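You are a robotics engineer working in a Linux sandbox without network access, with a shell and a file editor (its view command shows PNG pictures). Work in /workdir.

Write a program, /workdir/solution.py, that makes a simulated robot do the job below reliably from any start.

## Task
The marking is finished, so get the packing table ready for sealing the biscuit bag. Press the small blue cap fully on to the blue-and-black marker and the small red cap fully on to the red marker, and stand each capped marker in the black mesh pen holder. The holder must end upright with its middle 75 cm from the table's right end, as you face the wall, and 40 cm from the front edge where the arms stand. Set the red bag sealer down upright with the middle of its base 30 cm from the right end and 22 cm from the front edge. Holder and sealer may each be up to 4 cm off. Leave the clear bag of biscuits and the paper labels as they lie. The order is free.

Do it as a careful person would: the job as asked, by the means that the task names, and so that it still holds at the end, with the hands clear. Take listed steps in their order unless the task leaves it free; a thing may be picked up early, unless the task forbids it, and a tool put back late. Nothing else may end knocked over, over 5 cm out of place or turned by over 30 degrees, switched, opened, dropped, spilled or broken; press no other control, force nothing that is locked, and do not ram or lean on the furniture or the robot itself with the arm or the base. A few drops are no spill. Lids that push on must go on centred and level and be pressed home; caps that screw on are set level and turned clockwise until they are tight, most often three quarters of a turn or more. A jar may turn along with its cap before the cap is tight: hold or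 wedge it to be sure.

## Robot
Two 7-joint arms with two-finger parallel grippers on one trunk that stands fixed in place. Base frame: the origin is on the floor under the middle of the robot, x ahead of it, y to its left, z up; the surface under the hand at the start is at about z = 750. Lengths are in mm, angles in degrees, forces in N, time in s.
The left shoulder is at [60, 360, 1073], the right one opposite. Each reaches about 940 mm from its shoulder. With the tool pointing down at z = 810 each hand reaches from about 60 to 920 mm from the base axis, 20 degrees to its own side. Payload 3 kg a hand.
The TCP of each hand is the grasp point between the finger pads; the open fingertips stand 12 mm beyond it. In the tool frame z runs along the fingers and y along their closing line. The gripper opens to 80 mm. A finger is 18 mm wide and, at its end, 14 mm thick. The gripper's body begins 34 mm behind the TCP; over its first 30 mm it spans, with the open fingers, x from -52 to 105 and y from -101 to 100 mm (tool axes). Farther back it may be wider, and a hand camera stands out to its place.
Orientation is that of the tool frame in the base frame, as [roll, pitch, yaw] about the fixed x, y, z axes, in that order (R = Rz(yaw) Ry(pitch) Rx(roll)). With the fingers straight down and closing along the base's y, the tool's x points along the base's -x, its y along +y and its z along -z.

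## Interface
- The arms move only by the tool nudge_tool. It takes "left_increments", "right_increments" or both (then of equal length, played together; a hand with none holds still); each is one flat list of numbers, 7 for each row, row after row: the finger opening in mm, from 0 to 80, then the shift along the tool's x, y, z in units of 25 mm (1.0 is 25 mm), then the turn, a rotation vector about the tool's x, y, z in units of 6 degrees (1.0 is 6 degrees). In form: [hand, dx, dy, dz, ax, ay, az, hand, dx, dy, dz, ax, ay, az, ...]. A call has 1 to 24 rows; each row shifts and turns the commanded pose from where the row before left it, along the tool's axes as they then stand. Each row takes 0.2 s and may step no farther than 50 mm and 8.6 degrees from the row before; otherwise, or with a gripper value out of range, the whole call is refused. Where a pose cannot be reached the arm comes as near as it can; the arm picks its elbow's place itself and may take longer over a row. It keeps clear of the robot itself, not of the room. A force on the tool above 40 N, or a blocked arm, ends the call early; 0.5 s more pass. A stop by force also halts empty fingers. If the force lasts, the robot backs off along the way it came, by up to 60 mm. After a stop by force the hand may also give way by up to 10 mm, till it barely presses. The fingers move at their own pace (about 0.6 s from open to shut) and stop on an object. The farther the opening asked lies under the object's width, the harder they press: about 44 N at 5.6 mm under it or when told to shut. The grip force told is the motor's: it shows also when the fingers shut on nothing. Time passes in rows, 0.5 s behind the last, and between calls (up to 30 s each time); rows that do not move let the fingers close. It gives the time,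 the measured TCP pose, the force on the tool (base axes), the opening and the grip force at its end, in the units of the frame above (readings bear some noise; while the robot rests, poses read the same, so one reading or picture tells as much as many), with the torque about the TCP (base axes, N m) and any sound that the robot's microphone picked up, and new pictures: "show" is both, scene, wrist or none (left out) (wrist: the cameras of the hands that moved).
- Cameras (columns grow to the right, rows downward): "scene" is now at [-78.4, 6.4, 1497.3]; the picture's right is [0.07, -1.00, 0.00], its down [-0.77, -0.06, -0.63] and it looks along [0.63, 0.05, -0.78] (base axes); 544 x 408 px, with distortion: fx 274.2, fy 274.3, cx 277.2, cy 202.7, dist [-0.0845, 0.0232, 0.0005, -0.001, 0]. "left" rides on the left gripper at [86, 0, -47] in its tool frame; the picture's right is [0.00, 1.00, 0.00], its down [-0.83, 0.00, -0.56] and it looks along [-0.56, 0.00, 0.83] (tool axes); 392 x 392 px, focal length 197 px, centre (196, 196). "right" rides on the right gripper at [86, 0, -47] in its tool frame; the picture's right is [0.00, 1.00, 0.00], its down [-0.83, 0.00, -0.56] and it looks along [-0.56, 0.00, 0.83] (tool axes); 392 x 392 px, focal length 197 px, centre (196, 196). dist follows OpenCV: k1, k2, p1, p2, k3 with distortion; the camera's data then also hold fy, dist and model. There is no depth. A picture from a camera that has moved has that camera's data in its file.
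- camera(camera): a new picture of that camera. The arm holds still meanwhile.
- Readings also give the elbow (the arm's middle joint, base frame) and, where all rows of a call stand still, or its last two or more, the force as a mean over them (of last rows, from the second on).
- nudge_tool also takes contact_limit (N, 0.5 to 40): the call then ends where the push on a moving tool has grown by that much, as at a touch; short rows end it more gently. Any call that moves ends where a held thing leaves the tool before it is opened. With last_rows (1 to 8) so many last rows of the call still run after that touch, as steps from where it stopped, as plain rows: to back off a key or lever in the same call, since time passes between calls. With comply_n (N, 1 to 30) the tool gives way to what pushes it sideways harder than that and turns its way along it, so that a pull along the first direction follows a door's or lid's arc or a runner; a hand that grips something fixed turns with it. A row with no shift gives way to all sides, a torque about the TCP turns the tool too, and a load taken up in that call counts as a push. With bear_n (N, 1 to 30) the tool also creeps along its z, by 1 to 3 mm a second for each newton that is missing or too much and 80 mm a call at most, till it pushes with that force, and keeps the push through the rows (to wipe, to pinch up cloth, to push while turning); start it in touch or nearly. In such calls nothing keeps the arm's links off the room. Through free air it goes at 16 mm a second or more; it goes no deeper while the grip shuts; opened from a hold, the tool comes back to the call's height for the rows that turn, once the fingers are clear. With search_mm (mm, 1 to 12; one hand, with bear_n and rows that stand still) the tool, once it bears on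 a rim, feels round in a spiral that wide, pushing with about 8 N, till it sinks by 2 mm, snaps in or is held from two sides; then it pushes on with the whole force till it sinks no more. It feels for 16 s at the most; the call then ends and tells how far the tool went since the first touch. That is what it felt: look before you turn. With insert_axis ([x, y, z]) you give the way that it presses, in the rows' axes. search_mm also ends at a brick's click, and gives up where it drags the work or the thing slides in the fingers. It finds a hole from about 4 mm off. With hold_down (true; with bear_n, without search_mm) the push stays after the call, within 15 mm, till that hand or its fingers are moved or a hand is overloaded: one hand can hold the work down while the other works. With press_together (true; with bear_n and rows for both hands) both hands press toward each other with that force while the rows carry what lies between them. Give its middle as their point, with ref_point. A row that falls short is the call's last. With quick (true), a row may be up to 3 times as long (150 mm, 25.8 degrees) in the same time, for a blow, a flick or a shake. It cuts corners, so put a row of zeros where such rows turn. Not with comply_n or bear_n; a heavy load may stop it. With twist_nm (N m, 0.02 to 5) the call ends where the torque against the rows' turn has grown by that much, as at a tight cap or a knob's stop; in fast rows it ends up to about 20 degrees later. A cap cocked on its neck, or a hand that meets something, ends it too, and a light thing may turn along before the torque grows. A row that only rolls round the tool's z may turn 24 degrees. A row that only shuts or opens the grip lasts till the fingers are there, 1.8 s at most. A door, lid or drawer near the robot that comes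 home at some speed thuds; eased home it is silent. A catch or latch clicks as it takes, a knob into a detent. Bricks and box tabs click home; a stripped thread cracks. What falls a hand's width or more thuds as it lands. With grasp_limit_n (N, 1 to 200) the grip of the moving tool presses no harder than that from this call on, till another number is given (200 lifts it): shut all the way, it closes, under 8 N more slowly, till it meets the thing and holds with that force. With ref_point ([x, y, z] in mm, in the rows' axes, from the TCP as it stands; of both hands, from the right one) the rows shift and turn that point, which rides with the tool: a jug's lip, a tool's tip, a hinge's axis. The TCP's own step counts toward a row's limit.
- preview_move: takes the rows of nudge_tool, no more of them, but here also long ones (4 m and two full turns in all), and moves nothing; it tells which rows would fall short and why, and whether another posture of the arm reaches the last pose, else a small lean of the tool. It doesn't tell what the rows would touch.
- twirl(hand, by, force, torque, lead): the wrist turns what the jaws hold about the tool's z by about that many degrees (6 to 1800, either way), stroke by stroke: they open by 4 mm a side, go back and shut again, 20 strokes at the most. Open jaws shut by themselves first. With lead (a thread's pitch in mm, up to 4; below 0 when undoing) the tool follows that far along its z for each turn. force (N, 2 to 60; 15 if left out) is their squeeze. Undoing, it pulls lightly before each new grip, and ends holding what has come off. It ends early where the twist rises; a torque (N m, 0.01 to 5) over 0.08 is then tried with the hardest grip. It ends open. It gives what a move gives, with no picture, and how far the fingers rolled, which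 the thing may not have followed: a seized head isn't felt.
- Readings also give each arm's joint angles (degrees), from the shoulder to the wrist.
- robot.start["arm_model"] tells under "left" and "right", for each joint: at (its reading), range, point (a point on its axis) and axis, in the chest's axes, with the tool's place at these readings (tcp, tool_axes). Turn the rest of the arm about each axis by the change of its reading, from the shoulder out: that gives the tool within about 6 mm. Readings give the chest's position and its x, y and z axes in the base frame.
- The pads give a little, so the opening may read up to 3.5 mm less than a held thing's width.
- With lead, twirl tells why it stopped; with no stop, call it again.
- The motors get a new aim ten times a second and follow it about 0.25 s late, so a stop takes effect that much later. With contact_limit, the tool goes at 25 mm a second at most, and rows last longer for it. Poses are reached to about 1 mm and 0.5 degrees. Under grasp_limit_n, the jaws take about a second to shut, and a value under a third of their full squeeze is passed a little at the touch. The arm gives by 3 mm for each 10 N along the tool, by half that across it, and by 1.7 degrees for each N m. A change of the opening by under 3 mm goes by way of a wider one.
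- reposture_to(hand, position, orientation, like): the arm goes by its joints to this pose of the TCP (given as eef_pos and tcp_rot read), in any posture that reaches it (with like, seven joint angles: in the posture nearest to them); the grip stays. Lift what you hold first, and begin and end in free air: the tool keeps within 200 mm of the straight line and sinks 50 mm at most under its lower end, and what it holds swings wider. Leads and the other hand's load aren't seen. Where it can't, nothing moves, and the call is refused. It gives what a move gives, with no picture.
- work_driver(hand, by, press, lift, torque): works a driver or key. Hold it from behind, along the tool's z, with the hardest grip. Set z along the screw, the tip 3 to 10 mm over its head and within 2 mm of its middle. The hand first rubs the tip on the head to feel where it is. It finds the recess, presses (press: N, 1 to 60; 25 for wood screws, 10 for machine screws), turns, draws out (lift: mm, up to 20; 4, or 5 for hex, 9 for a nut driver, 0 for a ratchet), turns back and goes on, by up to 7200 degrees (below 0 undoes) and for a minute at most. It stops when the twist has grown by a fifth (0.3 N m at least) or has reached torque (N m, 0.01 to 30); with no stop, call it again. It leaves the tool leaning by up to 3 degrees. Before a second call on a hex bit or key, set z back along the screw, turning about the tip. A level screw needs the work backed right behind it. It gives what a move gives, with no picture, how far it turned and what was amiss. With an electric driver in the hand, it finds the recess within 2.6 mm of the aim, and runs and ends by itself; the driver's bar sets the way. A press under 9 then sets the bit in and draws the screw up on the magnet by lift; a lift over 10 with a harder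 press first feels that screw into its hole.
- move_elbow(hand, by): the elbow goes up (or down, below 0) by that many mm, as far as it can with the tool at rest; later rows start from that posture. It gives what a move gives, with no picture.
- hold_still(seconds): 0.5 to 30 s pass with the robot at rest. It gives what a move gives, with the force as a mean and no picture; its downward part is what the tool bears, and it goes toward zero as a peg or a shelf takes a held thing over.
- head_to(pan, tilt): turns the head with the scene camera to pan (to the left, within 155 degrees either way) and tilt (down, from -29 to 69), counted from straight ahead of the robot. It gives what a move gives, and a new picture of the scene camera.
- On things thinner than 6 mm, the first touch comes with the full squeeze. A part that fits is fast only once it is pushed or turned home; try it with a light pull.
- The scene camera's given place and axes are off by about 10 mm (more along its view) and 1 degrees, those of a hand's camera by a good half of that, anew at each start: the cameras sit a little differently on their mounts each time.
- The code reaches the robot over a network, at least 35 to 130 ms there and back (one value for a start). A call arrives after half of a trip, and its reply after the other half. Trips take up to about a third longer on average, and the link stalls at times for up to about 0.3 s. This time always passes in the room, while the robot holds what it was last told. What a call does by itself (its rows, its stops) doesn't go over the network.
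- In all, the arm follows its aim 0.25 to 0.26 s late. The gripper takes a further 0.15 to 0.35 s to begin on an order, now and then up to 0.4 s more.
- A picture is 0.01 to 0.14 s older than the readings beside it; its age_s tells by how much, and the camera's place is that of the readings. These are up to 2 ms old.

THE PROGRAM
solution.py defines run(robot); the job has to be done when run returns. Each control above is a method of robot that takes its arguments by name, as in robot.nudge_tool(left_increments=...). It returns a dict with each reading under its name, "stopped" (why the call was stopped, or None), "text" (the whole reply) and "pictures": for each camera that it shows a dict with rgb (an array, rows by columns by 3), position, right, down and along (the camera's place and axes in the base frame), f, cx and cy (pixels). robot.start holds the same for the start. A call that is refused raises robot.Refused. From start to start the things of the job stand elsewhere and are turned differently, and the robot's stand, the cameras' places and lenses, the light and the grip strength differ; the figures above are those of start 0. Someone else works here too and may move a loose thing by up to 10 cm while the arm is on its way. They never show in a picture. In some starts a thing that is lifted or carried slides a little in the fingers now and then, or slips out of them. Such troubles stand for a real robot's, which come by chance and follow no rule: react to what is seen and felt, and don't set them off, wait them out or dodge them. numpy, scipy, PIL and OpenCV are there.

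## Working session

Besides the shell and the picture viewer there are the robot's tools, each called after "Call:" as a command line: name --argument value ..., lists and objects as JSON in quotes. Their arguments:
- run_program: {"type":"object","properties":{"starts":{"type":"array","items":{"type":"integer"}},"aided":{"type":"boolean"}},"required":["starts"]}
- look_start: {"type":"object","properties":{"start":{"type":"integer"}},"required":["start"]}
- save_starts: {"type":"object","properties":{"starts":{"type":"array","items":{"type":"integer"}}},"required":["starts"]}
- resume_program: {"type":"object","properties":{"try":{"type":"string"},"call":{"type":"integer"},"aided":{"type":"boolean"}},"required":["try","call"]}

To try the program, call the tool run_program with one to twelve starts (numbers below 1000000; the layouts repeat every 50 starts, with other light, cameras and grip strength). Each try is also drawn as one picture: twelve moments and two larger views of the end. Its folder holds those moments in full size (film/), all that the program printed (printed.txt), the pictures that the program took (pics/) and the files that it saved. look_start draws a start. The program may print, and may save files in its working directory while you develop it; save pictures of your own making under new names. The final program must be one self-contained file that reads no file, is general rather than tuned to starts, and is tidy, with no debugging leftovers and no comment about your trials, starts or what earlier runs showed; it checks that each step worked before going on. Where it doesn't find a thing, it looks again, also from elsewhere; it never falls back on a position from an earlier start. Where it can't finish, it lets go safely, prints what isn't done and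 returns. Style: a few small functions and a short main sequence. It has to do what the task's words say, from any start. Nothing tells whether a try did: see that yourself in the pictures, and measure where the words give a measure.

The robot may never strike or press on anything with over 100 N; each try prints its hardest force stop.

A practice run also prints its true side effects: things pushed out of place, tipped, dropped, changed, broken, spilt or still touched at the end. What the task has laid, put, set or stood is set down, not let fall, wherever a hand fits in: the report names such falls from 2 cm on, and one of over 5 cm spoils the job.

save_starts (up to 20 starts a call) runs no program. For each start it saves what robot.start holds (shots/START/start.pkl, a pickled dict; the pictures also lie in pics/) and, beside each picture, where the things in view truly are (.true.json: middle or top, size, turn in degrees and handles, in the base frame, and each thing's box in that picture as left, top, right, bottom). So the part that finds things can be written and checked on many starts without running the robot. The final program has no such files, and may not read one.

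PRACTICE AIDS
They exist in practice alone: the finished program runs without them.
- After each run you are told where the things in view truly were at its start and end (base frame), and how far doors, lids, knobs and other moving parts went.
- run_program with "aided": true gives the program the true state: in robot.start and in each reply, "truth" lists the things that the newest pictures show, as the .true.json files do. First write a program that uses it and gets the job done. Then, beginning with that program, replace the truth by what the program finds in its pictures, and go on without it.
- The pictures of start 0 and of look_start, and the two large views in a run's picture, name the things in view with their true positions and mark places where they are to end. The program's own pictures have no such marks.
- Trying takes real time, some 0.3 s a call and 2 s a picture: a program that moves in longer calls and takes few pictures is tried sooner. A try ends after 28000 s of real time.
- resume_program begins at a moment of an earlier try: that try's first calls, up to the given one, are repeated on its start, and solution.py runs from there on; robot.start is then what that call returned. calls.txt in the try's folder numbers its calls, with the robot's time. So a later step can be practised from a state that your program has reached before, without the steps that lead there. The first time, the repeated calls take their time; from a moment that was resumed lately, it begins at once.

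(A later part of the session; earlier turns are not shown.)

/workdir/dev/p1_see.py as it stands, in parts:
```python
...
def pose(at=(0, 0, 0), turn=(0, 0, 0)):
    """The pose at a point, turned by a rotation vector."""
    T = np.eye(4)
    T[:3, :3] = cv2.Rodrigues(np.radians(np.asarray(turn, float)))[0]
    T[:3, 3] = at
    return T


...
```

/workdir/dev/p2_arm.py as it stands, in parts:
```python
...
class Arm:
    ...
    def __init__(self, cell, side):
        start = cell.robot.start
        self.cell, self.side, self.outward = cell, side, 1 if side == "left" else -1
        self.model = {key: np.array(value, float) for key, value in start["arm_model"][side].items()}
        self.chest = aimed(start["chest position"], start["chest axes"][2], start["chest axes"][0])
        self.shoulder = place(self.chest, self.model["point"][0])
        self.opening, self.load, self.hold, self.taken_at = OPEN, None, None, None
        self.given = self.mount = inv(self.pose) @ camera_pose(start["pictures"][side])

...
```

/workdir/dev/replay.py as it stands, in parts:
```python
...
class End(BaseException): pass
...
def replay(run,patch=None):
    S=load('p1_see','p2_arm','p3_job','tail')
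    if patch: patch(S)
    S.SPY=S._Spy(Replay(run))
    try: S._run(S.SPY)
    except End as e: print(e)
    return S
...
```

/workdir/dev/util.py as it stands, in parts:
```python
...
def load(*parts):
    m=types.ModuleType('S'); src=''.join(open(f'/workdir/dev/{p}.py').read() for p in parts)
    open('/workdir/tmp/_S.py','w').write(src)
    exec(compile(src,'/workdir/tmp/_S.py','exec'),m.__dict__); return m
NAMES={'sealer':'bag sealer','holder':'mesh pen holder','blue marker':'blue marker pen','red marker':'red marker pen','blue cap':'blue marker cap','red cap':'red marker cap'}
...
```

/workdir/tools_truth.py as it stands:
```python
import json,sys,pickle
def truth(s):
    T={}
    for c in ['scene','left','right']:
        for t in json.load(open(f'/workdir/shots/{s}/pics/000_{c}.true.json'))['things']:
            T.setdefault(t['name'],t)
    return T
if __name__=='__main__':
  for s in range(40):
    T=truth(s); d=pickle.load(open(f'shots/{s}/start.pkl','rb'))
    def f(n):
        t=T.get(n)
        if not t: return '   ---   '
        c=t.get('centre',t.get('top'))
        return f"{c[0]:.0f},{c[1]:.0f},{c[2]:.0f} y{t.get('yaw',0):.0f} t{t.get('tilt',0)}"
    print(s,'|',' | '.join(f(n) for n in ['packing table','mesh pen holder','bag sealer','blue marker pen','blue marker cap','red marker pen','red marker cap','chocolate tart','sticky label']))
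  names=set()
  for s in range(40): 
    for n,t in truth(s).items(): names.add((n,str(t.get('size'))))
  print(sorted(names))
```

```bash
cd /workdir; tail -c +28001 dev/p3_job.py; echo ------; cat dev/tail.py; cat dev/faults.py; cat dev/build.sh
```

```text
------


# ---------------------------------------------------------------- development only
import pickle as _pickle, time as _time, traceback as _tb
np.set_printoptions(precision=1, suppress=True, linewidth=170)
_run = run
WATCH = True


class _Spy:
    def __init__(self, robot):
        self._r, self.start, self.Refused, self.log = robot, robot.start, robot.Refused, []
        self.truth = {t["name"]: t for t in robot.start.get("truth", [])}

    cell, last, faults, shifts = None, {}, [], []

    def watch(self, kw, reply):
        for arm in (self.cell.left, self.cell.right):
            if arm.load and arm.side + "_increments" in kw:
                tr = {t["name"]: t for t in self._r.camera(camera=arm.side).get("truth") or []}
                t = tr.get(_NAMES[arm.load.name])
                tool = pose(reply[arm.side + "_eef_pos"], Rotation.from_euler("xyz", reply[arm.side + "_tcp_rot"], True).as_rotvec(True))
                if t:
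                    p = place(inv(tool), t["centre"])
                    key = arm.side, arm.load.name
                    ref = self.last.get(key, place(arm.hold, Z * {"holder": 46, "sealer": 39}.get(arm.load.kind, 0)))
                    if norm(p - ref) > ({"cap": 2.4, "marker": 4.5}.get(arm.load.kind, 9)):
                        print(len(self.log), "SLID", key, ref, "->", p, "w", reply[arm.side + "_gripper_width"], "z", round(tool[2, 3]), "down", -tool[2, :3], t.get("tilt"))
                        ref = p
                    self.last[key] = ref

    def inject(self, kw):
        """a test of the recoveries: open the fingers on the way"""
        import inspect
        what, where, share = self.faults[0]
        stack = ">".join(f.function for f in inspect.stack()[::-1])
        for arm in (self.cell.left, self.cell.right):
            key = arm.side + "_increments"
            if arm.load and arm.load.name == what and where in stack and key in kw:
                rows = np.reshape(kw[key], (-1, 7))[:15]
                k = int(share * len(rows))
                rows = np.vstack([rows[:k], np.zeros((4, 7)), np.zeros((5, 7))])
                rows[k:k + 4, 0] = arm.load.width + 9
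                kw[key] = rows.ravel().tolist()
                print(len(self.log) + 1, "FAULT", self.faults.pop(0))

    def __getattr__(self, name):
        def call(**kw):
            if name == "nudge_tool" and self.faults:
                self.inject(kw)
            try:
                reply = getattr(self._r, name)(**kw)
            except self.Refused as e:
                self.log.append((name, kw, str(e)))
                raise
            self.log.append((name, kw, dict(reply)))
            for t in reply.get("truth") or []:
                self.truth[t["name"]] = t
            if WATCH and name == "nudge_tool" and self.cell and self.truth and type(self._r).__name__ != "Replay":
                self.watch(kw, reply)
            if reply.get("stopped") and "as much as was asked" not in reply["stopped"]:
                print(len(self.log), "STOP", reply["stopped"])
            heard = [l for l in reply.get("text", "").splitlines() if "heard" in l and "snap" not in l]
            if heard:
                print(len(self.log), heard)
            return reply
        return call


def run(robot):
    global SPY
    SPY = _Spy(robot)
    t0 = _time.process_time()
    plan = FAULTS.get(round(robot.start["left_eef_pos"][0] + 1000 * round(robot.start["right_eef_pos"][1])), [])
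    SPY.faults, SPY.shifts = [f for f in plan if isinstance(f[1], str)], [f for f in plan if not isinstance(f[1], str)]
    try:
        _run(SPY)
    except Exception as e:
        print(len(SPY.log), "EXC", repr(e), ">".join(f"{x.name}" for x in _tb.extract_tb(e.__traceback__)[2:]), _tb.extract_tb(e.__traceback__)[-1].lineno)
        for cam in ("left", "right", "scene"):
            SPY.camera(camera=cam)
    _pickle.dump((dict(robot.start), SPY.log), open("log.pkl", "wb"))
    print("calls", len(SPY.log), "pics", sum(n == "camera" for n, _, _ in SPY.log), "cpu", round(_time.process_time() - t0))


_NAMES = {'sealer': 'bag sealer', 'holder': 'mesh pen holder', 'blue marker': 'blue marker pen', 'red marker': 'red marker pen', 'blue cap': 'blue marker cap', 'red cap': 'red marker cap'}


def DBG(tag, arm, *a):
    n = len(SPY.log)
    if tag == 'cell':
        SPY.cell = arm
    elif tag == 'press' and a[2]:
        pass
    elif tag == 'hold':
        t = SPY.truth.get(_NAMES[arm.load.name])
        d, T = inv(a[0]) @ arm.hold, arm.pose @ arm.hold
        if norm(d[:3, 3]) > 4 or norm(turn_between(np.eye(4), d)) > 3 or (t and norm(((T[:3, 3] - t['centre']) @ T[:3, :3])[:2]) > 1.8):
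          print(n, 'hold', arm.load.name, 'd', d[[0, 2], 3], round(turn_between(np.eye(4), d)[1], 1), *find_hold.dbg,
              *(('err', (T[:3, 3] - t['centre']) @ T[:3, :3]) if t else ()))
    elif tag == 'setback':
        print(n, 'SETBACK', a[0], '>'.join(x.name for x in _tb.extract_tb(a[0].__traceback__)[1:]))
    else:
        print(n, tag, *[round(x, 1) if isinstance(x, float) else x for x in a], 'F', arm.read('force') @ arm.pose[:3, :3])


_do = do


def do(cell, thing):
    for name, by in list(SPY.shifts):
        if name.split()[0] == thing.name.split()[0]:
            SPY.shifts.remove((name, by))
            cell.put(cell.things[name], pose((*by, 0)) @ cell.things[name].pose)
            print(len(SPY.log), "SHIFT", name, by)
    return _do(cell, thing)


FAULTS = {}
"""python faults.py "{22:[('blue marker','stand_by',1)], ...}" : build solution.py with test faults"""
import sys,pickle,os
F={}
for s,plan in eval(sys.argv[1]).items():
    d=pickle.load(open(f'/workdir/shots/{s}/start.pkl','rb')); F[round(d["left_eef_pos"][0]+1000*round(d["right_eef_pos"][1]))]=plan
os.system('sh /workdir/dev/build.sh'); open('/workdir/solution.py','a').write(f'FAULTS = {F}\n')
cd /workdir; cat dev/p1_see.py dev/p2_arm.py dev/p3_job.py dev/tail.py > solution.py; python -m pyflakes solution.py 2>/dev/null | head; python -c "import solution"
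```

```bash
cd /workdir; for s in 22 23 24 25; do echo == $s; cut -c1-220 runs/020_start$s/printed.txt | head -50; done; ls runs/020_start22 | head -20
```

```text
== 22
42 FAULT ('blue marker', 'stand_by', 1)
42 SLID ('right', 'blue marker') [2.  0.  7.4] -> [ 3.6  1.  59.7] w 0.0 z 815 down [-0. -0.  1.] 90
42 SETBACK the blue marker slipped out of the fingers do>do>cap_marker>fetch>stand_by>reach>play
57 SLID ('right', 'blue marker') [ 3.6  1.  59.7] -> [1.1 0.4 8. ] w 8.6 z 785 down [-0.  0.  1.] 90
85 hold blue marker d [-13.1   1.9] 12.7 0.51 50 err [-13.   -0.6  -0. ]
100 SETBACK the blue marker did not go into the holder do>do>stand_marker
126 SLID ('left', 'blue marker') [ 0.9  0.  59.3] -> [45.  -0.1 40. ] w 9.3 z 787 down [-0.5  0.   0.8] 90
129 SETBACK the holder is not where it was do>do>stand_marker>sight
130 SLID ('left', 'blue marker') [45.  -0.1 40. ] -> [50.1 -0.3 32.3] w 9.0 z 788 down [-0.5  0.   0.8] 98
157 SETBACK the holder is not where it was do>do>carry>pick>approach>sight
177 SETBACK the holder was missed do>do>carry>pick
200 SETBACK the holder is not where it was do>do>carry>pick>approach>sight
212 SETBACK the holder is not where it was do>do>carry>pick>approach>sight
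241 SETBACK the holder was missed do>do>carry>pick
258 SLID ('left', 'blue marker') [50.1 -0.3 32.3] -> [39.5 -0.2 45.1] w 9.3 z 786 down [-0.7 -0.   0.7] 91
261 SETBACK the holder is not where it was do>do>stand_marker>sight
296 SLID ('left', 'blue marker') [39.5 -0.2 45.1] -> [46.4  0.8 40.4] w 8.9 z 788 down [-0.5 -0.   0.9] 90
300 SETBACK the holder is not where it was do>do>stand_marker>sight
329 SETBACK the holder is not where it was do>do>stand_marker>sight
378 FAULT ('red marker', 'meet', 0.9)
378 SLID ('right', 'red marker') [0.8 0.  7.3] -> [37.4 -6.1 70.8] w 0.0 z 834 down [ 0.6 -0.1  0.8] 90
378 SETBACK the red marker slipped out of the fingers do>do>cap_marker>meet>reach>play
414 SLID ('right', 'red marker') [37.4 -6.1 70.8] -> [ 1.3 -0.1  7.2] w 8.3 z 783 down [0. 0. 1.] 90
446 SETBACK the holder is not where it was do>do>stand_marker>sight
483 SLID ('left', 'red marker') [ 1.7  0.  60.4] -> [46.3  0.1 41. ] w 9.2 z 786 down [-0.5  0.   0.8] 90
486 SETBACK the holder is not where it was do>do>stand_marker>sight
526 SETBACK the holder is not where it was do>do>stand_marker>sight
564 SETBACK the holder is not where it was do>do>stand_marker>sight
603 SETBACK the holder is not where it was do>do>stand_marker>sight
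Not done: holder, blue marker, red marker.
calls 667 pics 200 cpu 543
== 23
45 FAULT ('blue cap', 'meet', 0.3)
45 SLID ('left', 'blue cap') [0.1 0.  5. ] -> [ 5.8 38.5 62.3] w 0.0 z 823 down [0.  0.2 1. ] 90
45 SETBACK the blue cap slipped out of the fingers do>do>cap_marker>meet>reach>play
80 SLID ('left', 'blue cap') [ 5.8 38.5 62.3] -> [-1.3  0.4 10.2] w 9.1 z 786 down [-0.5 -0.   0.8] 91
94 miss (0, 0) 21.8 F [-1.2 -0.1 -0.2]
100 miss (0, 2) 21.9 F [-0.5 -0.4 -0.3]
106 miss (0, -2) 21.6 F [-1.7 -0.1 -0.9]
117 miss (0, 0) 21.5 F [-1.7 -0.3 -0.9]
122 miss (1.8, 1) 21.3 F [-0.6 -0.1  0.3]
126 miss (-1.8, -1) 21.4 F [-1.7 -1.1  0.1]
130 miss (1.8, -1) 21.1 F [-1.7  0.2  0.4]
136 miss (-1.8, 1) 21.2 F [ 0.2 -0.4 -0.9]
147 miss (0, 0) 21.6 F [-1.  -1.1 -0.6]
154 press (0, 3.8) -0.7 False F [-1.7 -0.8  1.2]
155 press (0, 3.8) -1.3 False F [-11.3  -0.9  -3.5]
155 miss (0, 3.8) -1.3 F [-11.3  -0.9  -3.5]
159 miss (0, -3.8) 21.7 F [-1.  -0.7 -1.1]
160 SETBACK the blue cap did not go on do>do>cap_marker
204 SLID ('left', 'blue cap') [-1.3  0.4 10.2] -> [ 0.2 -0.5  5.5] w 8.9 z 784 down [0. 0. 1.] 90
235 SETBACK the blue cap cannot be reached do>do>cap_marker>fetch
298 SLID ('left', 'blue cap') [ 0.2 -0.5  5.5] -> [1.1 0.4 7.6] w 8.5 z 785 down [0. 0. 1.] 90
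302 SETBACK the blue cap cannot be reached do>do>cap_marker>fetch
372 SETBACK the blue cap cannot be reached do>do>cap_marker>fetch
439 SETBACK the blue cap cannot be reached do>do>cap_marker>fetch
476 FAULT ('red cap', 'meet', 1)
476 SLID ('left', 'red cap') [-0.1  0.   4.8] -> [-67.2 184.6  62.8] w 0.0 z 930 down [0.  0.7 0.7] 91
476 ['heard: thud']
476 SETBACK the red cap slipped out of the fingers do>do>cap_marker>meet>reach>play
505 SLID ('left', 'red cap') [-67.2 184.6  62.8] -> [ 1.3 -0.5  7.7] w 8.7 z 786 down [0. 0. 1.] 90
510 SETBACK the left arm fell short do>do>cap_marker>fetch>make_handy>set_down>reach>settle
515 SETBACK the left arm fell short lay_down>set_down>reach>settle
520 SETBACK the left arm fell short lay_down>set_down>reach>settle
525 SETBACK the left arm fell short lay_down>set_down>reach>settle
530 SETBACK the left arm fell short lay_down>set_down>reach>settle
535 SETBACK the left arm fell short lay_down>set_down>reach>settle
540 SETBACK the left arm fell short lay_down>set_down>reach>settle
545 SETBACK the left arm fell short lay_down>set_down>reach>settle
550 SETBACK the left arm fell short lay_down>set_down>reach>settle
555 SETBACK the left arm fell short lay_down>set_down>reach>settle
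560 SETBACK the left arm fell short lay_down>set_down>reach>settle
565 SETBACK the left arm fell short lay_down>set_down>reach>settle
570 SETBACK the left arm fell short lay_down>set_down>reach>settle
575 SETBACK the left arm fell short lay_down>set_down>reach>settle
580 SETBACK the left arm fell short lay_down>set_down>reach>settle
585 SETBACK the left arm fell short lay_down>set_down>reach>settle
590 SETBACK the left arm fell short lay_down>set_down>reach>settle
595 SETBACK the left arm fell short lay_down>set_down>reach>settle
600 SETBACK the left arm fell short lay_down>set_down>reach>settle
605 SETBACK the left arm fell short lay_down>set_down>reach>settle
610 SETBACK the left arm fell short lay_down>set_down>reach>settle
== 24
59 FAULT ('blue marker', 'stand_marker>reach', 0.2)
59 SLID ('left', 'blue marker') [ 0.2  0.  59.6] -> [  6.8 138.6 125.2] w 0.0 z 942 down [-0.   0.7  0.7] 90
59 ['heard: thud, thud']
59 SETBACK the blue marker slipped out of the fingers do>do>stand_marker>reach>play
77 SLID ('left', 'blue marker') [  6.8 138.6 125.2] -> [45.2  0.4 39.7] w 9.0 z 786 down [-0.5  0.   0.8] 90
81 SETBACK the holder is not where it was do>do>stand_marker>sight
109 SETBACK the holder is not where it was do>do>stand_marker>sight
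137 SETBACK the holder is not where it was do>do>stand_marker>sight
167 SETBACK the holder is not where it was do>do>stand_marker>sight
195 SETBACK the holder is not where it was do>do>stand_marker>sight
249 FAULT ('red marker', 'stand_marker>reach', 0.5)
249 SLID ('left', 'red marker') [ 0.7  0.  59.5] -> [ 83.4  59.8 224.7] w 0.1 z 986 down [0.1 0.5 0.9] 90
249 ['heard: thud, thud']
249 SETBACK the red marker slipped out of the fingers do>do>stand_marker>reach>play
266 SLID ('left', 'red marker') [ 83.4  59.8 224.7] -> [41.9  0.2 37.4] w 9.6 z 786 down [-0.5 -0.   0.8] 90
270 SETBACK the holder is not where it was do>do>stand_marker>sight
293 SLID ('left', 'red marker') [41.9  0.2 37.4] -> [34.4 -0.3 44.4] w 9.5 z 787 down [-0.7  0.   0.7] 90
Not done: blue marker.
calls 325 pics 69 cpu 61
== 25
20 SHIFT holder (60, -70)
21 SETBACK no clear way for the left arm do>do>carry>pick>approach>reach>plan
42 SETBACK no clear way for the left arm do>do>carry>pick>approach>reach>plan
63 SETBACK no clear way for the left arm do>do>carry>pick>approach>reach>plan
84 SETBACK no clear way for the left arm do>do>carry>pick>approach>reach>plan
105 SETBACK no clear way for the left arm do>do>carry>pick>approach>reach>plan
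126 SETBACK no clear way for the left arm do>do>carry>pick>approach>reach>plan
146 EXC ValueError('matmul: Input operand 1 does not have enough dimensions (has 0, gufunc core with signature (n?,k),(k,m?)->(n?,m?) requires 1)') do 1325
calls 149 pics 73 cpu 150
calls.txt
film
film.png
log.pkl
pics
printed.txt
solution.py
```

```bash
cd /workdir/dev; cat calls.py track.py t_pics.py kin.py replay.py; cat util.py
```

```text
"""python dev/calls.py RUN first last: one line a call"""
from util import *
start,log=pickle.load(open(sys.argv[1]+'/log.pkl','rb'))
for i in range(int(sys.argv[2])-1,min(len(log),int(sys.argv[3]))):
    n,k,r=log[i]
    if n!='nudge_tool': print(i+1,n,k); continue
    for h in ('left','right'):
        if h+'_increments' in k:
            print(i+1,h[0],len(k[h+'_increments'])//7,r[h+'_eef_pos'],r[h+'_tcp_rot'],'F',r[h+'_force'],'T',r[h+'_ft_torque'],'w',r[h+'_gripper_width'],r[h+'_grip_force'],k.get('contact_limit',''),(r['stopped'] or '')[14:60])
"""when did things move: python track.py RUN"""
from util import *
start,log=pickle.load(open(sys.argv[1]+'/log.pkl','rb'))
names=sys.argv[2:] or list(NAMES.values())+['biscuit bag','sticky label']
last={}
for n,(name,kw,r) in enumerate([('start',{},start)]+log):
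    if not isinstance(r,dict): continue
    for t in r.get('truth') or []:
        if t['name'] in names and 'centre' in t:
            c=np.array(t['centre']); k=t['name']
            if k not in last or np.linalg.norm(c-last[k][1])>3:
                print(n,k,c,t.get('yaw'),t.get('tilt'),'prev seen',last.get(k,(None,))[0]); last[k]=(n,c)
            else: last[k]=(n,last[k][1])
"""python t_pics.py RUN cols scale n1 n2 ... : pictures of camera calls (log numbering)"""
from util import *
start,log=pickle.load(open(sys.argv[1]+'/log.pkl','rb')); ims=[]; sc=float(sys.argv[3])
for n in sys.argv[4:]:
    p=list(log[int(n)-1][2]['pictures'].values())[0]; im=p['rgb'].astype(float); im=(im/np.median(im)*140).clip(0,255).astype(np.uint8)
    im=cv2.resize(im[...,::-1],None,fx=sc,fy=sc,interpolation=cv2.INTER_CUBIC); cv2.putText(im,n,(3,15),0,.5,(0,255,255),1); ims.append(im)
tile(ims,int(sys.argv[2]),'/workdir/tmp/f.png')
"""kinematic dry run of the planner: python kin.py first last [shift seed lying]"""
from util import *
from scipy.spatial.transform import Rotation as Rot
import traceback
S=load('p1_see','p2_arm','p3_job')
class Fake:
    class Refused(Exception): pass
    def __init__(f,s,W):
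        f.start=pickle.load(open(f'/workdir/shots/{s}/start.pkl','rb')); f.r=dict(f.start); f.r['text']='heard: snap'; f.rows=0; f.W=W
    def nudge_tool(f,**kw):
        f.r=dict(f.r); f.r['stopped']=None
        for arm in (f.cell.left,f.cell.right):
            rows=kw.get(arm.side+'_increments')
            if not rows: continue
            T=arm.pose; q=arm.read('joint angles')
            for row in np.reshape(rows,(-1,7)):
                assert S.norm(row[1:4])*25<=50.01 and S.norm(row[4:])*6<=8.6,row
                T=T@S.pose(row[1:4]*25,row[4:]*6); q2=arm.solve(T,q); f.rows+=1
                if q2 is None: f.bad.append((arm.side,T[:3,3].round(),q.round(),traceback.extract_stack()[-5].name)); q2=q
                q=q2
            h=arm.side
            f.r[h+'_eef_pos']=T[:3,3]; f.r[h+'_tcp_rot']=Rot.from_matrix(T[:3,:3]).as_euler('xyz',True); f.r[h+'_joint angles']=q
            w=row[0]
            if w==0:
                near=[t for t in f.cell.things.values() if t.pose is not None and t.name in S.WORK]
                w=arm.load.width if arm.load else min(near,key=lambda t:t.distance(T[None,:3,3])[0]).width
            f.r[h+'_gripper_width']=w; f.r[h+'_force']=[0,0,-9]
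        return f.r
    def camera(f,camera): return {'pictures':{camera:None}}
def world(s,rng,shift,lying=0):
    T=truth(s); c=np.array(T['packing table']['top'])-[340,670,0]
    W={'table':S.pose(c),'bag':S.pose(c+[194,618,0])}
    for n in ('sealer','holder'):
        t=T[NAMES[n]]; W[n]=S.pose((*t['centre'][:2],750),S.Z*t['yaw'])
    W['red marker']=S.lying(c+[185,420,0],0); W['blue marker']=S.lying(c+[55,750,0],180)
    W['red cap']=S.aimed(c+[220,470,13.5],-S.Z,S.X); W['blue cap']=S.aimed(c+[250,770,13.5],-S.Z,S.X)
    note=''; capped=set()
    if shift:
        th=S.known_things()
        for n in W:
            if n in th: th[n].pose=W[n]
        n=rng.choice(S.WORK[2:] if lying else S.WORK)
        if lying and 'marker' in n and rng.random()<.6: capped.add(n)
        while True:
            a=rng.uniform(0,6.3); d=np.array([np.cos(a),np.sin(a),0])*rng.uniform(.5,1)*shift
            P=S.pose(W[n][:3,3]+d,S.Z*rng.uniform(-30,30))@S.pose(-W[n][:3,3])@W[n]
            if lying: P=S.lying(P[:3,3],rng.uniform(0,360))
            pts=S.place(P,th[n].filling)
            if P[0,3]-c[0]>40 and all(th[m].distance(pts).min()>15 for m in W if m not in (n,'table')): break
        W[n]=P; note=f'{n} {(P[:2,3]-c[:2]).round()} {S.heading(P[:2,2]):.0f} {capped or ""}'
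    return W,note,capped
def dry(s,shift=0,seed=0,lying=0):
    W,note,capped=world(s,np.random.default_rng(s+100*seed),shift,lying)
    f=Fake(s,W); f.bad=[]; notes=[]
    def dbg(tag,arm,*a):
        if tag=='cell': f.cell=arm
        if tag=='setback': notes.append(f"SB {a[0]} "+'>'.join(x.name for x in traceback.extract_tb(a[0].__traceback__)[1:]))
    S.DBG=dbg
    S.find=lambda th,*a:S.on_table(th,th.pose) if th.pose is not None else W[th.name]
    S.find_table=lambda v:W['table']; S.find_biscuits=lambda *a:W['bag']
    S.Arm.view=lambda *a:types.SimpleNamespace(relative_to=lambda T:None); S.Arm.calibrate=lambda *a:None
    S.find_hold=lambda shape,views,hold,*a:hold; S.cord_crosses=lambda *a:s in (16,38)
    S.touch_down=lambda arm,goal,force:(arm.move(goal),0)[1]
    S.shows_in_holder=lambda cell,m,v:m.in_holder is not None
    S.shows_colour=lambda v,c,p:float(f'{c} marker' in capped)
    S.clutter=lambda v,p:np.zeros(p.shape[:-2])
    def press(cell,roll):
        S.measure_holds(cell,roll,False); m=cell.right.pose@cell.right.hold
        cell.left.move(S.cap_hand(cell,m,roll,0)); notes.append((m[:3,3]-W['table'][:3,3]).round().astype(int).tolist()); return True
    S.press_cap_on=press
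    if not hasattr(S,'_mh'): S._mh=S.make_handy
    S.make_handy=lambda arm,th:(notes.append('handy '+th.name),S._mh(arm,th))
    S.print=lambda *a:notes.append(' '.join(map(str,a)))
    t0=time.time()
    try: S.run(f)
    except Exception as e: notes.append('EXC '+repr(e)+' '+'>'.join(f'{x.name}:{x.lineno}' for x in traceback.extract_tb(e.__traceback__)[2:]))
    print(s,note,notes[:6],notes[-1] if len(notes)>6 else '',f.rows,f'{time.time()-t0:.0f}s',f.bad[:1] or '',flush=True)
if __name__=='__main__':
    a=[int(x) for x in sys.argv[1:]]+[0,0,0]
    for s in range(a[0],a[1]): dry(s,a[2],a[3],a[4])
from util import *
class End(BaseException): pass
class Replay:
    class Refused(Exception): pass
    def __init__(s,run):
        s.start,s.log=pickle.load(open(run+'/log.pkl','rb')); s.n=0
    def __getattr__(s,name):
        def call(**kw):
            if s.n>=len(s.log): raise End(f'log ends; next {name}')
            n,k,r=s.log[s.n]; s.n+=1
            if n!=name or set(k)!=set(kw): raise End(f'diverged at {s.n}: {n} {list(k)} vs {name} {list(kw)}')
            return r
        return call
def replay(run,patch=None):
    S=load('p1_see','p2_arm','p3_job','tail')
    if patch: patch(S)
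    S.SPY=S._Spy(Replay(run))
    try: S._run(S.SPY)
    except End as e: print(e)
    return S
if __name__=='__main__': replay(sys.argv[1])
import sys,pickle,glob,time,types,numpy as np,cv2
sys.path.insert(0,'/workdir')
from tools_truth import truth
np.set_printoptions(precision=1,suppress=True,linewidth=170)
def load(*parts):
    m=types.ModuleType('S'); src=''.join(open(f'/workdir/dev/{p}.py').read() for p in parts)
    open('/workdir/tmp/_S.py','w').write(src)
    exec(compile(src,'/workdir/tmp/_S.py','exec'),m.__dict__); return m
NAMES={'sealer':'bag sealer','holder':'mesh pen holder','blue marker':'blue marker pen','red marker':'red marker pen','blue cap':'blue marker cap','red cap':'red marker cap'}
def draw(S,view,pic,items,sc=2):
    im=cv2.resize((255*(pic['rgb']/255.)**.7).astype(np.uint8)[...,::-1],None,fx=sc,fy=sc,interpolation=cv2.INTER_CUBIC)
    for shape,T in items:
        for tint,pts,nr in S.outline(view,shape,T):
            for p in view.pixels(S.place(T,pts)): cv2.circle(im,tuple(int(v) for v in (p+.5)*sc),1,(0,255,0),-1)
    return im
def tile(ims,cols,out):
    h=max(i.shape[0] for i in ims); w=max(i.shape[1] for i in ims)
    W=np.zeros((h*((len(ims)+cols-1)//cols),w*cols,3),np.uint8)
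    for k,i in enumerate(ims): W[h*(k//cols):h*(k//cols)+i.shape[0],w*(k%cols):w*(k%cols)+i.shape[1]]=i
    cv2.imwrite(out,W)
```

```bash
cd /workdir/dev; export OMP_NUM_THREADS=1 OPENBLAS_NUM_THREADS=1; python calls.py ../runs/020_start22 82 108; python track.py ../runs/020_start22 'mesh pen holder' | head -8; python t_pics.py ../runs/020_start22 4 1 85 88 93 97 2>&1 | tail -1
```

```text
82 r 2 [589.7, 158.4, 875.5] [179.9, 45.1, -90.2] F [-0.2, -1.0, 0.0] T [0.0, 0.03, 0.01] w 26.3 0.0  
83 r 21 [521.3, -398.2, 1100.5] [-179.8, 0.3, -134.9] F [0.4, -0.4, -0.4] T [0.01, 0.02, 0.02] w 26.3 0.1  
84 l 14 [708.3, 139.3, 985.3] [174.2, 9.3, 142.3] F [-0.2, 0.3, 0.8] T [-0.07, 0.0, 0.01] w 9.2 43.9  
85 camera {'camera': 'left'}
86 l 2 [703.8, 141.2, 984.2] [174.6, -3.3, 143.5] F [0.0, -0.1, 0.5] T [0.0, 0.0, 0.01] w 9.2 44.3  
87 l 24 [705.1, 142.6, 967.7] [174.6, -3.3, 143.5] F [-0.1, 0.0, 1.0] T [0.01, 0.02, 0.01] w 9.2 44.2 2  6 (left hand): the force on the tool changed 
88 l 1 [704.3, 142.5, 983.4] [174.6, -3.3, 143.5] F [-0.3, -0.8, -0.4] T [-0.01, 0.01, 0.0] w 9.2 44.5  
89 l 5 [705.3, 140.9, 984.3] [-180.0, -1.6, 174.0] F [-0.1, 0.3, -0.6] T [0.03, -0.01, 0.0] w 9.2 44.3  
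90 camera {'camera': 'left'}
91 l 24 [705.3, 142.2, 967.7] [179.9, -1.6, 174.0] F [0.2, 0.1, 1.3] T [0.0, -0.04, -0.03] w 9.2 44.0 2  6 (left hand): the force on the tool changed 
92 l 1 [706.7, 142.4, 983.6] [179.9, -1.6, 174.0] F [1.0, -0.6, -0.3] T [-0.02, 0.02, 0.0] w 9.2 44.1  
93 l 1 [705.1, 142.1, 984.8] [-180.0, -2.1, 174.0] F [0.4, 0.2, 0.6] T [-0.01, 0.03, -0.01] w 9.2 43.7  
94 camera {'camera': 'left'}
95 l 24 [706.8, 142.3, 967.8] [-180.0, -2.1, 174.0] F [0.1, 0.3, 0.8] T [-0.04, -0.02, -0.02] w 9.2 43.6 2  6 (left hand): the force on the tool changed 
96 l 1 [705.2, 142.0, 984.0] [179.9, -1.6, 173.0] F [1.1, 0.4, -0.7] T [0.04, -0.04, 0.01] w 9.2 44.2  
97 l 1 [705.8, 143.6, 985.4] [-179.7, -2.1, 173.9] F [-0.4, 0.9, 0.2] T [-0.02, 0.01, 0.02] w 9.2 44.3  
98 camera {'camera': 'left'}
99 l 24 [706.4, 143.7, 967.8] [-179.7, -2.1, 173.9] F [0.4, -0.6, 1.0] T [0.0, -0.01, 0.0] w 9.2 43.6 2  6 (left hand): the force on the tool changed 
100 l 1 [704.6, 143.9, 984.0] [179.7, -1.6, 173.4] F [0.3, 0.3, 0.3] T [0.01, 0.04, 0.0] w 9.2 44.3  
101 l 24 [589.2, 158.1, 890.4] [-180.0, -54.6, 90.3] F [-0.3, -0.8, 0.3] T [0.0, 0.03, -0.01] w 9.2 44.0  
102 l 1 [589.9, 157.8, 865.7] [-179.9, -54.6, 90.3] F [0.3, 0.0, -0.5] T [0.02, 0.02, 0.02] w 9.2 43.6  
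103 l 24 [589.8, 159.9, 833.2] [-179.8, -55.3, 90.0] F [0.4, 0.0, 0.0] T [0.01, 0.02, 0.0] w 9.2 44.4 2.5 
104 l 2 [590.4, 160.0, 829.6] [-179.8, -55.4, 89.9] F [0.4, -1.0, 0.1] T [0.0, -0.03, 0.0] w 9.2 44.3 2.5 
105 l 5 [590.4, 160.0, 829.7] [-179.8, -55.4, 89.9] F [0.1, -0.8, 0.5] T [0.0, -0.02, -0.03] w 25.3 0.0  
106 l 4 [590.9, 161.4, 899.1] [-179.8, -55.3, 89.8] F [0.1, 0.0, 0.3] T [0.0, 0.04, 0.01] w 25.3 0.1  
107 l 19 [519.9, 398.8, 1101.2] [180.0, 0.2, 134.8] F [0.7, 0.3, 0.0] T [-0.01, 0.01, 0.04] w 25.3 0.1  
108 r 11 [469.1, -430.2, 1109.7] [-180.0, -29.9, 179.9] F [-1.0, -0.7, 0.4] T [-0.03, -0.02, 0.0] w 79.5 0.1  
0 mesh pen holder [680. 300. 796.] 39.0 0 prev seen None
28 mesh pen holder [681. 300. 817.] 39.0 2 prev seen 27
29 mesh pen holder [748. 140. 818.] 39.0 1 prev seen 28
30 mesh pen holder [748. 139. 797.] 39.0 1 prev seen 29
130 mesh pen holder [640. 212. 789.] 61.0 88 prev seen 129
260 mesh pen holder [528. 338. 789.] 99.0 88 prev seen 259
IndexError: list index out of range
```

```bash
cd /workdir/dev; export OMP_NUM_THREADS=1 OPENBLAS_NUM_THREADS=1; python calls.py ../runs/020_start22 118 136; python - <<'E'
from util import *
start,log=pickle.load(open('../runs/020_start22/log.pkl','rb'))
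print([i+1 for i,(n,k,r) in enumerate(log[:140]) if n=='camera'])
E
python t_pics.py ../runs/020_start22 3 1.2 85 90 129
```

```text
118 camera {'camera': 'left'}
119 l 2 [590.1, 144.4, 791.8] [-179.8, -31.8, 86.8] F [0.6, -0.4, 0.3] T [-0.04, -0.04, -0.02] w 20.9 0.2  
120 l 1 [590.2, 142.1, 792.9] [-179.7, -32.2, 87.2] F [-0.1, -0.3, 0.4] T [-0.01, -0.03, -0.01] w 20.9 0.1  
121 l 1 [590.0, 142.4, 792.5] [179.7, -31.8, 87.0] F [0.3, 0.4, -0.7] T [-0.01, 0.0, -0.03] w 20.9 0.0  
122 l 1 [591.8, 142.1, 794.6] [179.7, -32.3, 87.6] F [0.3, 0.1, 0.7] T [0.01, -0.02, 0.04] w 20.9 0.1  
123 l 14 [590.0, 141.9, 765.9] [-179.9, -31.9, 87.3] F [0.6, -0.2, -0.5] T [0.0, -0.03, -0.04] w 20.9 0.1 3 
124 l 3 [591.1, 143.1, 765.2] [-179.8, -31.9, 86.8] F [0.5, 0.0, -0.3] T [0.04, -0.01, 0.01] w 20.9 0.5 3 
125 l 5 [591.1, 143.1, 765.2] [-179.9, -31.9, 86.8] F [0.1, -0.6, 0.2] T [-0.04, 0.0, 0.01] w 9.3 44.1  
126 l 3 [591.9, 142.7, 787.2] [-179.9, -31.9, 86.8] F [-0.4, -0.7, 0.9] T [0.0, 0.0, 0.0] w 9.3 44.1  
127 r 2 [519.1, -401.1, 1099.9] [179.7, -0.1, -134.7] F [0.5, -0.1, -0.1] T [0.01, -0.05, -0.03] w 79.5 0.0  
128 l 22 [714.0, 152.0, 984.6] [164.4, 51.6, 40.9] F [0.5, -0.2, -0.1] T [0.0, -0.04, 0.02] w 9.3 44.3  
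129 camera {'camera': 'left'}
130 l 19 [613.8, 109.5, 788.0] [-179.9, -31.9, 86.6] F [-0.3, 0.2, -0.7] T [-0.02, -0.01, 0.0] w 9.0 43.4  
131 l 24 [615.6, 111.7, 765.3] [-179.9, -31.9, 86.6] F [0.2, 0.2, 0.3] T [0.0, 0.01, -0.02] w 9.0 44.2 2.5  18 (left hand): the force on the tool changed
132 l 5 [615.7, 111.7, 765.3] [-179.9, -31.9, 87.1] F [0.3, -0.3, 0.1] T [-0.01, -0.04, 0.0] w 25.0 0.0  
133 l 4 [616.9, 111.2, 837.0] [-179.8, -31.8, 87.1] F [0.0, 0.3, -0.7] T [0.03, 0.02, 0.03] w 25.0 0.0  
134 l 17 [521.0, 401.6, 1098.3] [179.7, 0.2, 134.8] F [0.2, -0.7, -0.7] T [0.06, -0.01, -0.02] w 25.0 0.0  
135 r 11 [469.2, -430.8, 1109.8] [179.9, -29.9, 179.9] F [0.2, -0.1, -0.1] T [0.03, 0.02, -0.01] w 79.5 0.2  
136 camera {'camera': 'right'}
[2, 4, 6, 8, 10, 12, 14, 16, 18, 20, 23, 33, 36, 44, 46, 48, 50, 53, 60, 70, 72, 73, 85, 90, 94, 98, 109, 111, 113, 115, 118, 129, 136, 138, 140]
```

View /workdir/tmp/f.png

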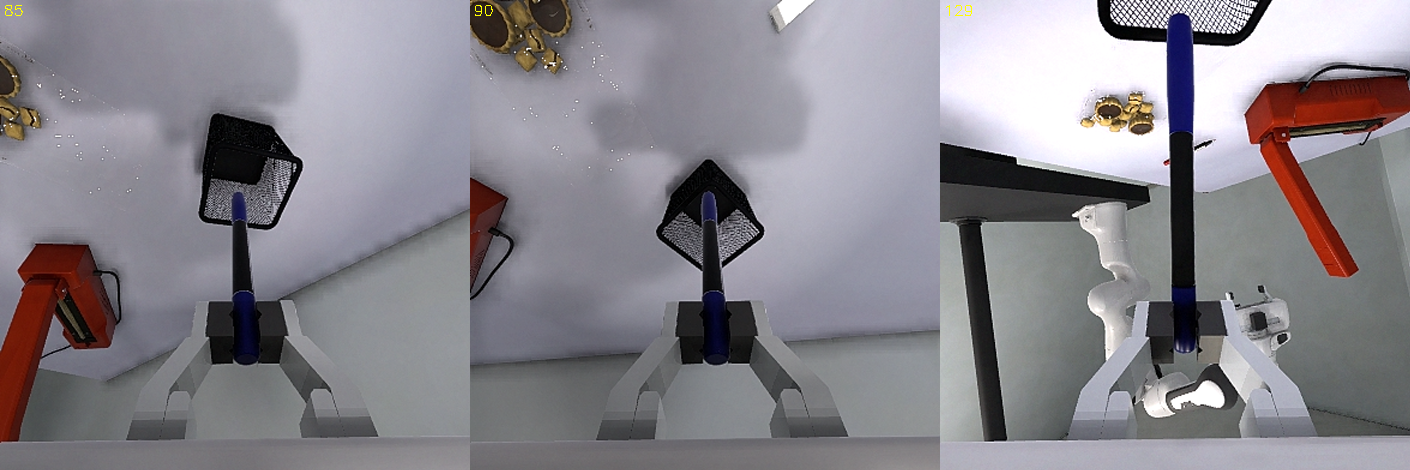

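```bash
cd /workdir/dev; export OMP_NUM_THREADS=1 OPENBLAS_NUM_THREADS=1; cat > tmp_a.py <<'E'
from replay import *
def patch(S):
    old=S.survey
    def survey(cell):
        old(cell)
        for n in S.WORK:
            t=cell.things[n]; tr=S.SPY.truth.get(NAMES[n])
            print(n,None if t.pose is None else t.pose[:3,3],getattr(t,'dbg',None),tr and tr['centre'])
        raise End('done')
    S.survey=survey
S=replay('../runs/020_start25',patch)
print(S.SPY.cell.table[:3,3], truth(25)['packing table'])
E
python tmp_a.py; python t_pics.py ../runs/020_start25 4 1 2 4 6 8 10 12 14 16; python calls.py ../runs/020_start23 503 511; python - <<'E'
from util import *
start,log=pickle.load(open('../runs/020_start23/log.pkl','rb'))
for i in (504,505,506,509): print(log[i][2]['left_joint angles'], log[i][2]['left_elbow'], log[i][2]['text'][:300].replace('\n',' | '))
print(start['arm_model']['left']['range'])
E
```

```text
sealer [ 670.7 -321.3  750. ] (np.float64(0.87), np.int64(531), 1) [670.0, -323.0, 789.0]
holder [600.9 327.1 750. ] (np.float64(1.0), np.int64(406), 3) [602.0, 327.0, 796.0]
blue marker None (0, 0, 0) [355.0, 130.0, 755.0]
red marker None (0, 0, 0) [485.0, -200.0, 755.0]
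blue cap None (0, 0, 0) [550.0, 150.0, 763.0]
red cap None (0, 0, 0) [520.0, -150.0, 763.0]
done
[ 646. -616.  750.] {'name': 'packing table', 'top': [640.0, 50.0, 750.0], 'size': [1240.0, 640.0], 'yaw': -90.0}
503 l 14 [628.7, -44.3, 763.6] [-179.9, 0.1, -138.7] F [-0.9, 0.2, -0.6] T [0.0, 0.03, -0.03] w 28.0 0.1 3  14 (left hand): the force on the tool changed
504 l 5 [628.7, -44.3, 763.7] [-179.9, 0.1, -138.7] F [0.2, 0.4, -0.4] T [0.04, 0.05, -0.02] w 8.7 37.6  
505 l 3 [628.6, -44.8, 785.7] [-179.9, 0.1, -138.7] F [-0.3, -0.2, 0.1] T [-0.03, 0.0, 0.01] w 8.7 36.6  
506 l 18 [563.1, -221.8, 815.2] [179.8, 0.0, 132.0] F [0.0, -0.8, 0.7] T [-0.02, 0.04, -0.03] w 8.6 36.8  
507 l 1 [563.0, -221.9, 814.8] [179.8, 0.0, 132.0] F [-0.7, -0.5, 0.6] T [0.03, -0.01, 0.0] w 8.6 36.7  
508 l 1 [563.0, -222.0, 814.8] [179.8, 0.0, 132.0] F [-0.6, 0.0, -0.4] T [-0.01, -0.01, 0.01] w 8.6 36.8  
509 l 1 [563.0, -221.9, 814.8] [179.8, 0.0, 132.0] F [-0.4, 0.1, -0.5] T [0.01, 0.04, -0.02] w 8.6 36.8  
510 l 1 [563.0, -221.9, 814.8] [179.8, 0.0, 132.0] F [-0.4, 0.0, -0.3] T [-0.01, -0.02, -0.03] w 8.6 37.1  
511 l 13 [562.9, -222.0, 814.8] [179.8, 0.0, 133.0] F [-0.5, -0.2, 0.3] T [0.0, 0.02, 0.0] w 8.6 36.7  
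[12.6, 52.9, 27.7, 88.2, -30.9, 46.5, 93.7] [341.6, 258.5, 1205.2] clock: 983.2 | left_eef_pos: [628.6, -44.8, 785.7] | left_tcp_rot: [-179.9, 0.1, -138.7] | left_force: [-0.3, -0.2, 0.1] | left_ft_torque: [-0.03, 0.0, 0.01] | left_gripper_width: 8.7 | left_grip_force: 36.6 | left_joint angles: [12.6, 52.9, 27.7, 88.2, -30.9, 46.5, 93.7] | left_elbow: [341.6, 258.5, 1205.2] | right_
[26.2, 67.6, 40.1, 61.5, -41.8, 64.0, 17.4] [319.3, 172.0, 1135.0] clock: 987.3 | left_eef_pos: [563.1, -221.8, 815.2] | left_tcp_rot: [179.8, 0.0, 132.0] | left_force: [0.0, -0.8, 0.7] | left_ft_torque: [-0.02, 0.04, -0.03] | left_gripper_width: 8.6 | left_grip_force: 36.8 | left_joint angles: [26.2, 67.6, 40.1, 61.5, -41.8, 64.0, 17.4] | left_elbow: [319.3, 172.0, 1135.0] | left h
[26.2, 67.7, 40.1, 61.3, -41.8, 64.1, 17.3] [317.5, 171.9, 1137.9] clock: 988.2 | left_eef_pos: [563.0, -221.9, 814.8] | left_tcp_rot: [179.8, 0.0, 132.0] | left_force: [-0.7, -0.5, 0.6] | left_ft_torque: [0.03, -0.01, 0.0] | left_gripper_width: 8.6 | left_grip_force: 36.7 | left_joint angles: [26.2, 67.7, 40.1, 61.3, -41.8, 64.1, 17.3] | left_elbow: [317.5, 171.9, 1137.9] | left ha
[26.2, 67.7, 40.1, 61.3, -41.8, 64.1, 17.3] [317.5, 171.9, 1137.9] clock: 990.8 | left_eef_pos: [563.0, -221.9, 814.8] | left_tcp_rot: [179.8, 0.0, 132.0] | left_force: [-0.4, 0.0, -0.3] | left_ft_torque: [-0.01, -0.02, -0.03] | left_gripper_width: 8.6 | left_grip_force: 37.1 | left_joint angles: [26.2, 67.7, 40.1, 61.3, -41.8, 64.1, 17.3] | left_elbow: [317.5, 171.9, 1137.9] | left
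[[-164.0, 164.0], [-99.0, 99.0], [-164.0, 164.0], [6.0, 174.0], [-164.0, 164.0], [-33.0, 179.0], [-209.0, 119.0]]
```

View /workdir/tmp/f.png

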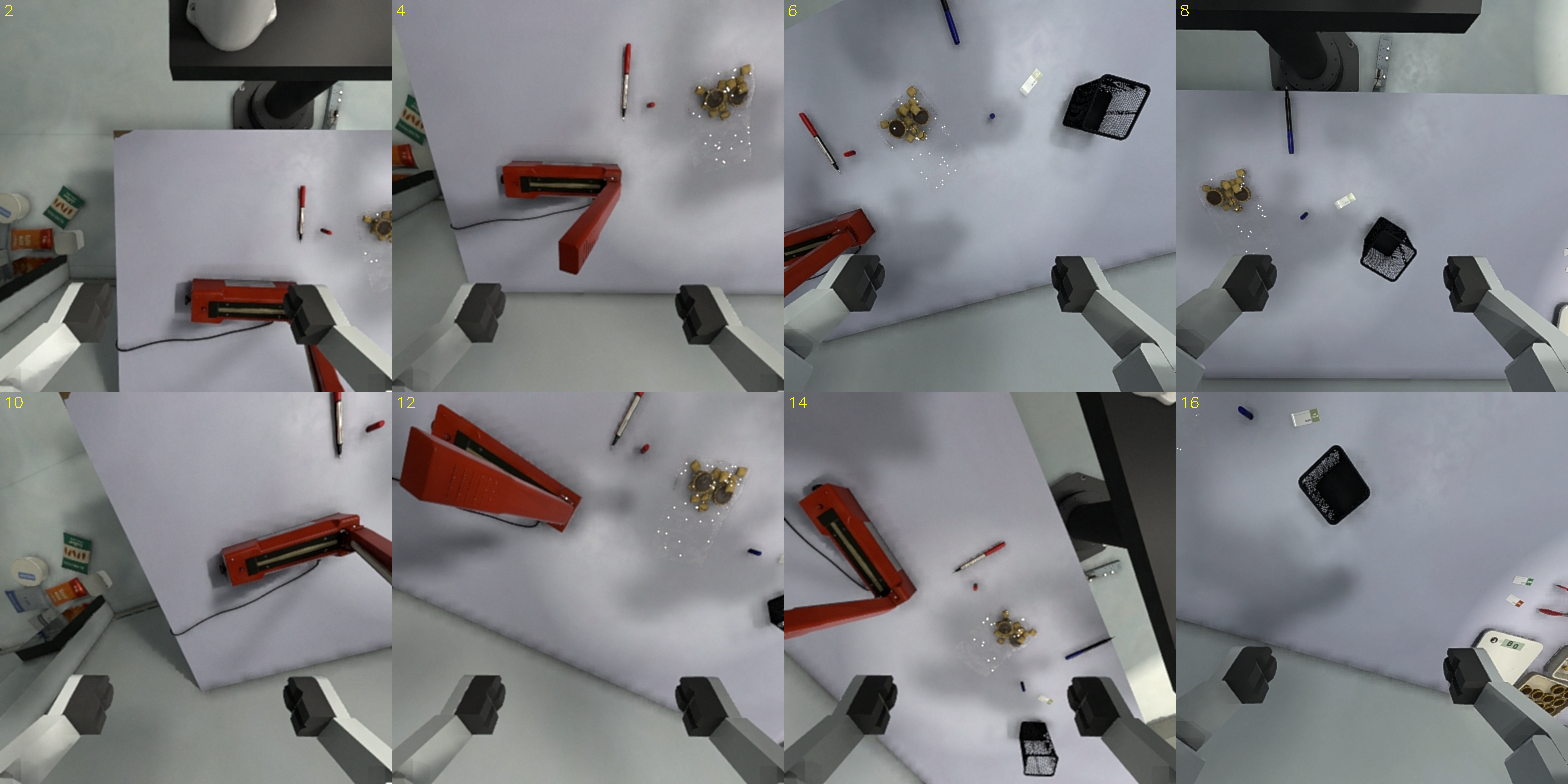

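```bash
cd /workdir/dev; export OMP_NUM_THREADS=1 OPENBLAS_NUM_THREADS=1; cat data.py | head -40; python - <<'E'
from util import *
for s in range(40):
    t=truth(s)['packing table']; print(s,np.array(t['top'][:2])-[340,670],t['yaw'],end=' | ')
E
cat t_find.py
```

```text
"""calibrated survey views with truth from logs"""
from util import *
def survey_views(S,run,n=2):
    start,log=pickle.load(open(run+'/log.pkl','rb')); s=int(run.split('start')[1])%50
    cell=S.Cell(types.SimpleNamespace(start=start)); views=[]
    for arm in (cell.right,cell.left):
        P=[r['pictures'][arm.side] for nm,k,r in log if nm=='camera' and k['camera']==arm.side][:n]
        arm.calibrate(P)
        for p in P:
            v=arm.view(p); v.pic=p; views.append(v)
    return s,cell,views
0 [ 400. -570.] -90.0 | 1 [ 350. -620.] -90.0 | 2 [ 400. -620.] -90.0 | 3 [ 350. -620.] -90.0 | 4 [ 350. -620.] -90.0 | 5 [ 350. -570.] -90.0 | 6 [ 300. -620.] -90.0 | 7 [ 350. -620.] -90.0 | 8 [ 400. -620.] -90.0 | 9 [ 350. -620.] -90.0 | 10 [ 300. -620.] -90.0 | 11 [ 350. -620.] -90.0 | 12 [ 400. -620.] -90.0 | 13 [ 400. -620.] -90.0 | 14 [ 350. -620.] -90.0 | 15 [ 350. -570.] -90.0 | 16 [ 350. -620.] -90.0 | 17 [ 350. -620.] -90.0 | 18 [ 300. -570.] -90.0 | 19 [ 350. -570.] -90.0 | 20 [ 350. -620.] -90.0 | 21 [ 300. -620.] -90.0 | 22 [ 350. -620.] -90.0 | 23 [ 350. -620.] -90.0 | 24 [ 300. -570.] -90.0 | 25 [ 300. -620.] -90.0 | 26 [ 400. -620.] -90.0 | 27 [ 300. -570.] -90.0 | 28 [ 400. -620.] -90.0 | 29 [ 400. -620.] -90.0 | 30 [ 350. -570.] -90.0 | 31 [ 400. -620.] -90.0 | 32 [ 300. -620.] -90.0 | 33 [ 350. -570.] -90.0 | 34 [ 300. -670.] -90.0 | 35 [ 400. -570.] -90.0 | 36 [ 400. -670.] -90.0 | 37 [ 400. -620.] -90.0 | 38 [ 300. -670.] -90.0 | 39 [ 400. -670.] -90.0 | """replay a run, print every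 find with its error, draw the chosen ones: python dev/t_find.py RUN [numbers]"""
from replay import *
import replay as R
ims=[]
def patch(S):
    view=S.Arm.view
    def v(self,pic):
        w=view(self,pic); w.pic=pic; return w
    S.Arm.view=v; S.DBG=lambda *a:None
    find=S.find
    def f(th,views,*a,**k):
        T=find(th,views,*a,**k); t=S.SPY.truth.get(NAMES[th.name])
        P=T if T is not None else th.pose
        print(len(ims),'call',len(S.SPY.log),th.name,None if T is None else (T[:2,3].round(),round(S.heading(T[:2,2 if S.is_lying(T) else 0]))),'err',T[:2,3]-t['centre'][:2] if t and T is not None else '',getattr(th,'dbg',''))
        ims.append(draw(S,views[-1],views[-1].pic,[(th.shape,P)] if P is not None else [],1.6))
        return T
    S.find=f
try: replay(sys.argv[1],patch)
except Exception as e: print(repr(e))
sel=[int(x) for x in sys.argv[2:]] or range(len(ims))[-6:]
tile([ims[i] for i in sel],3,'tmp/f.png')
```

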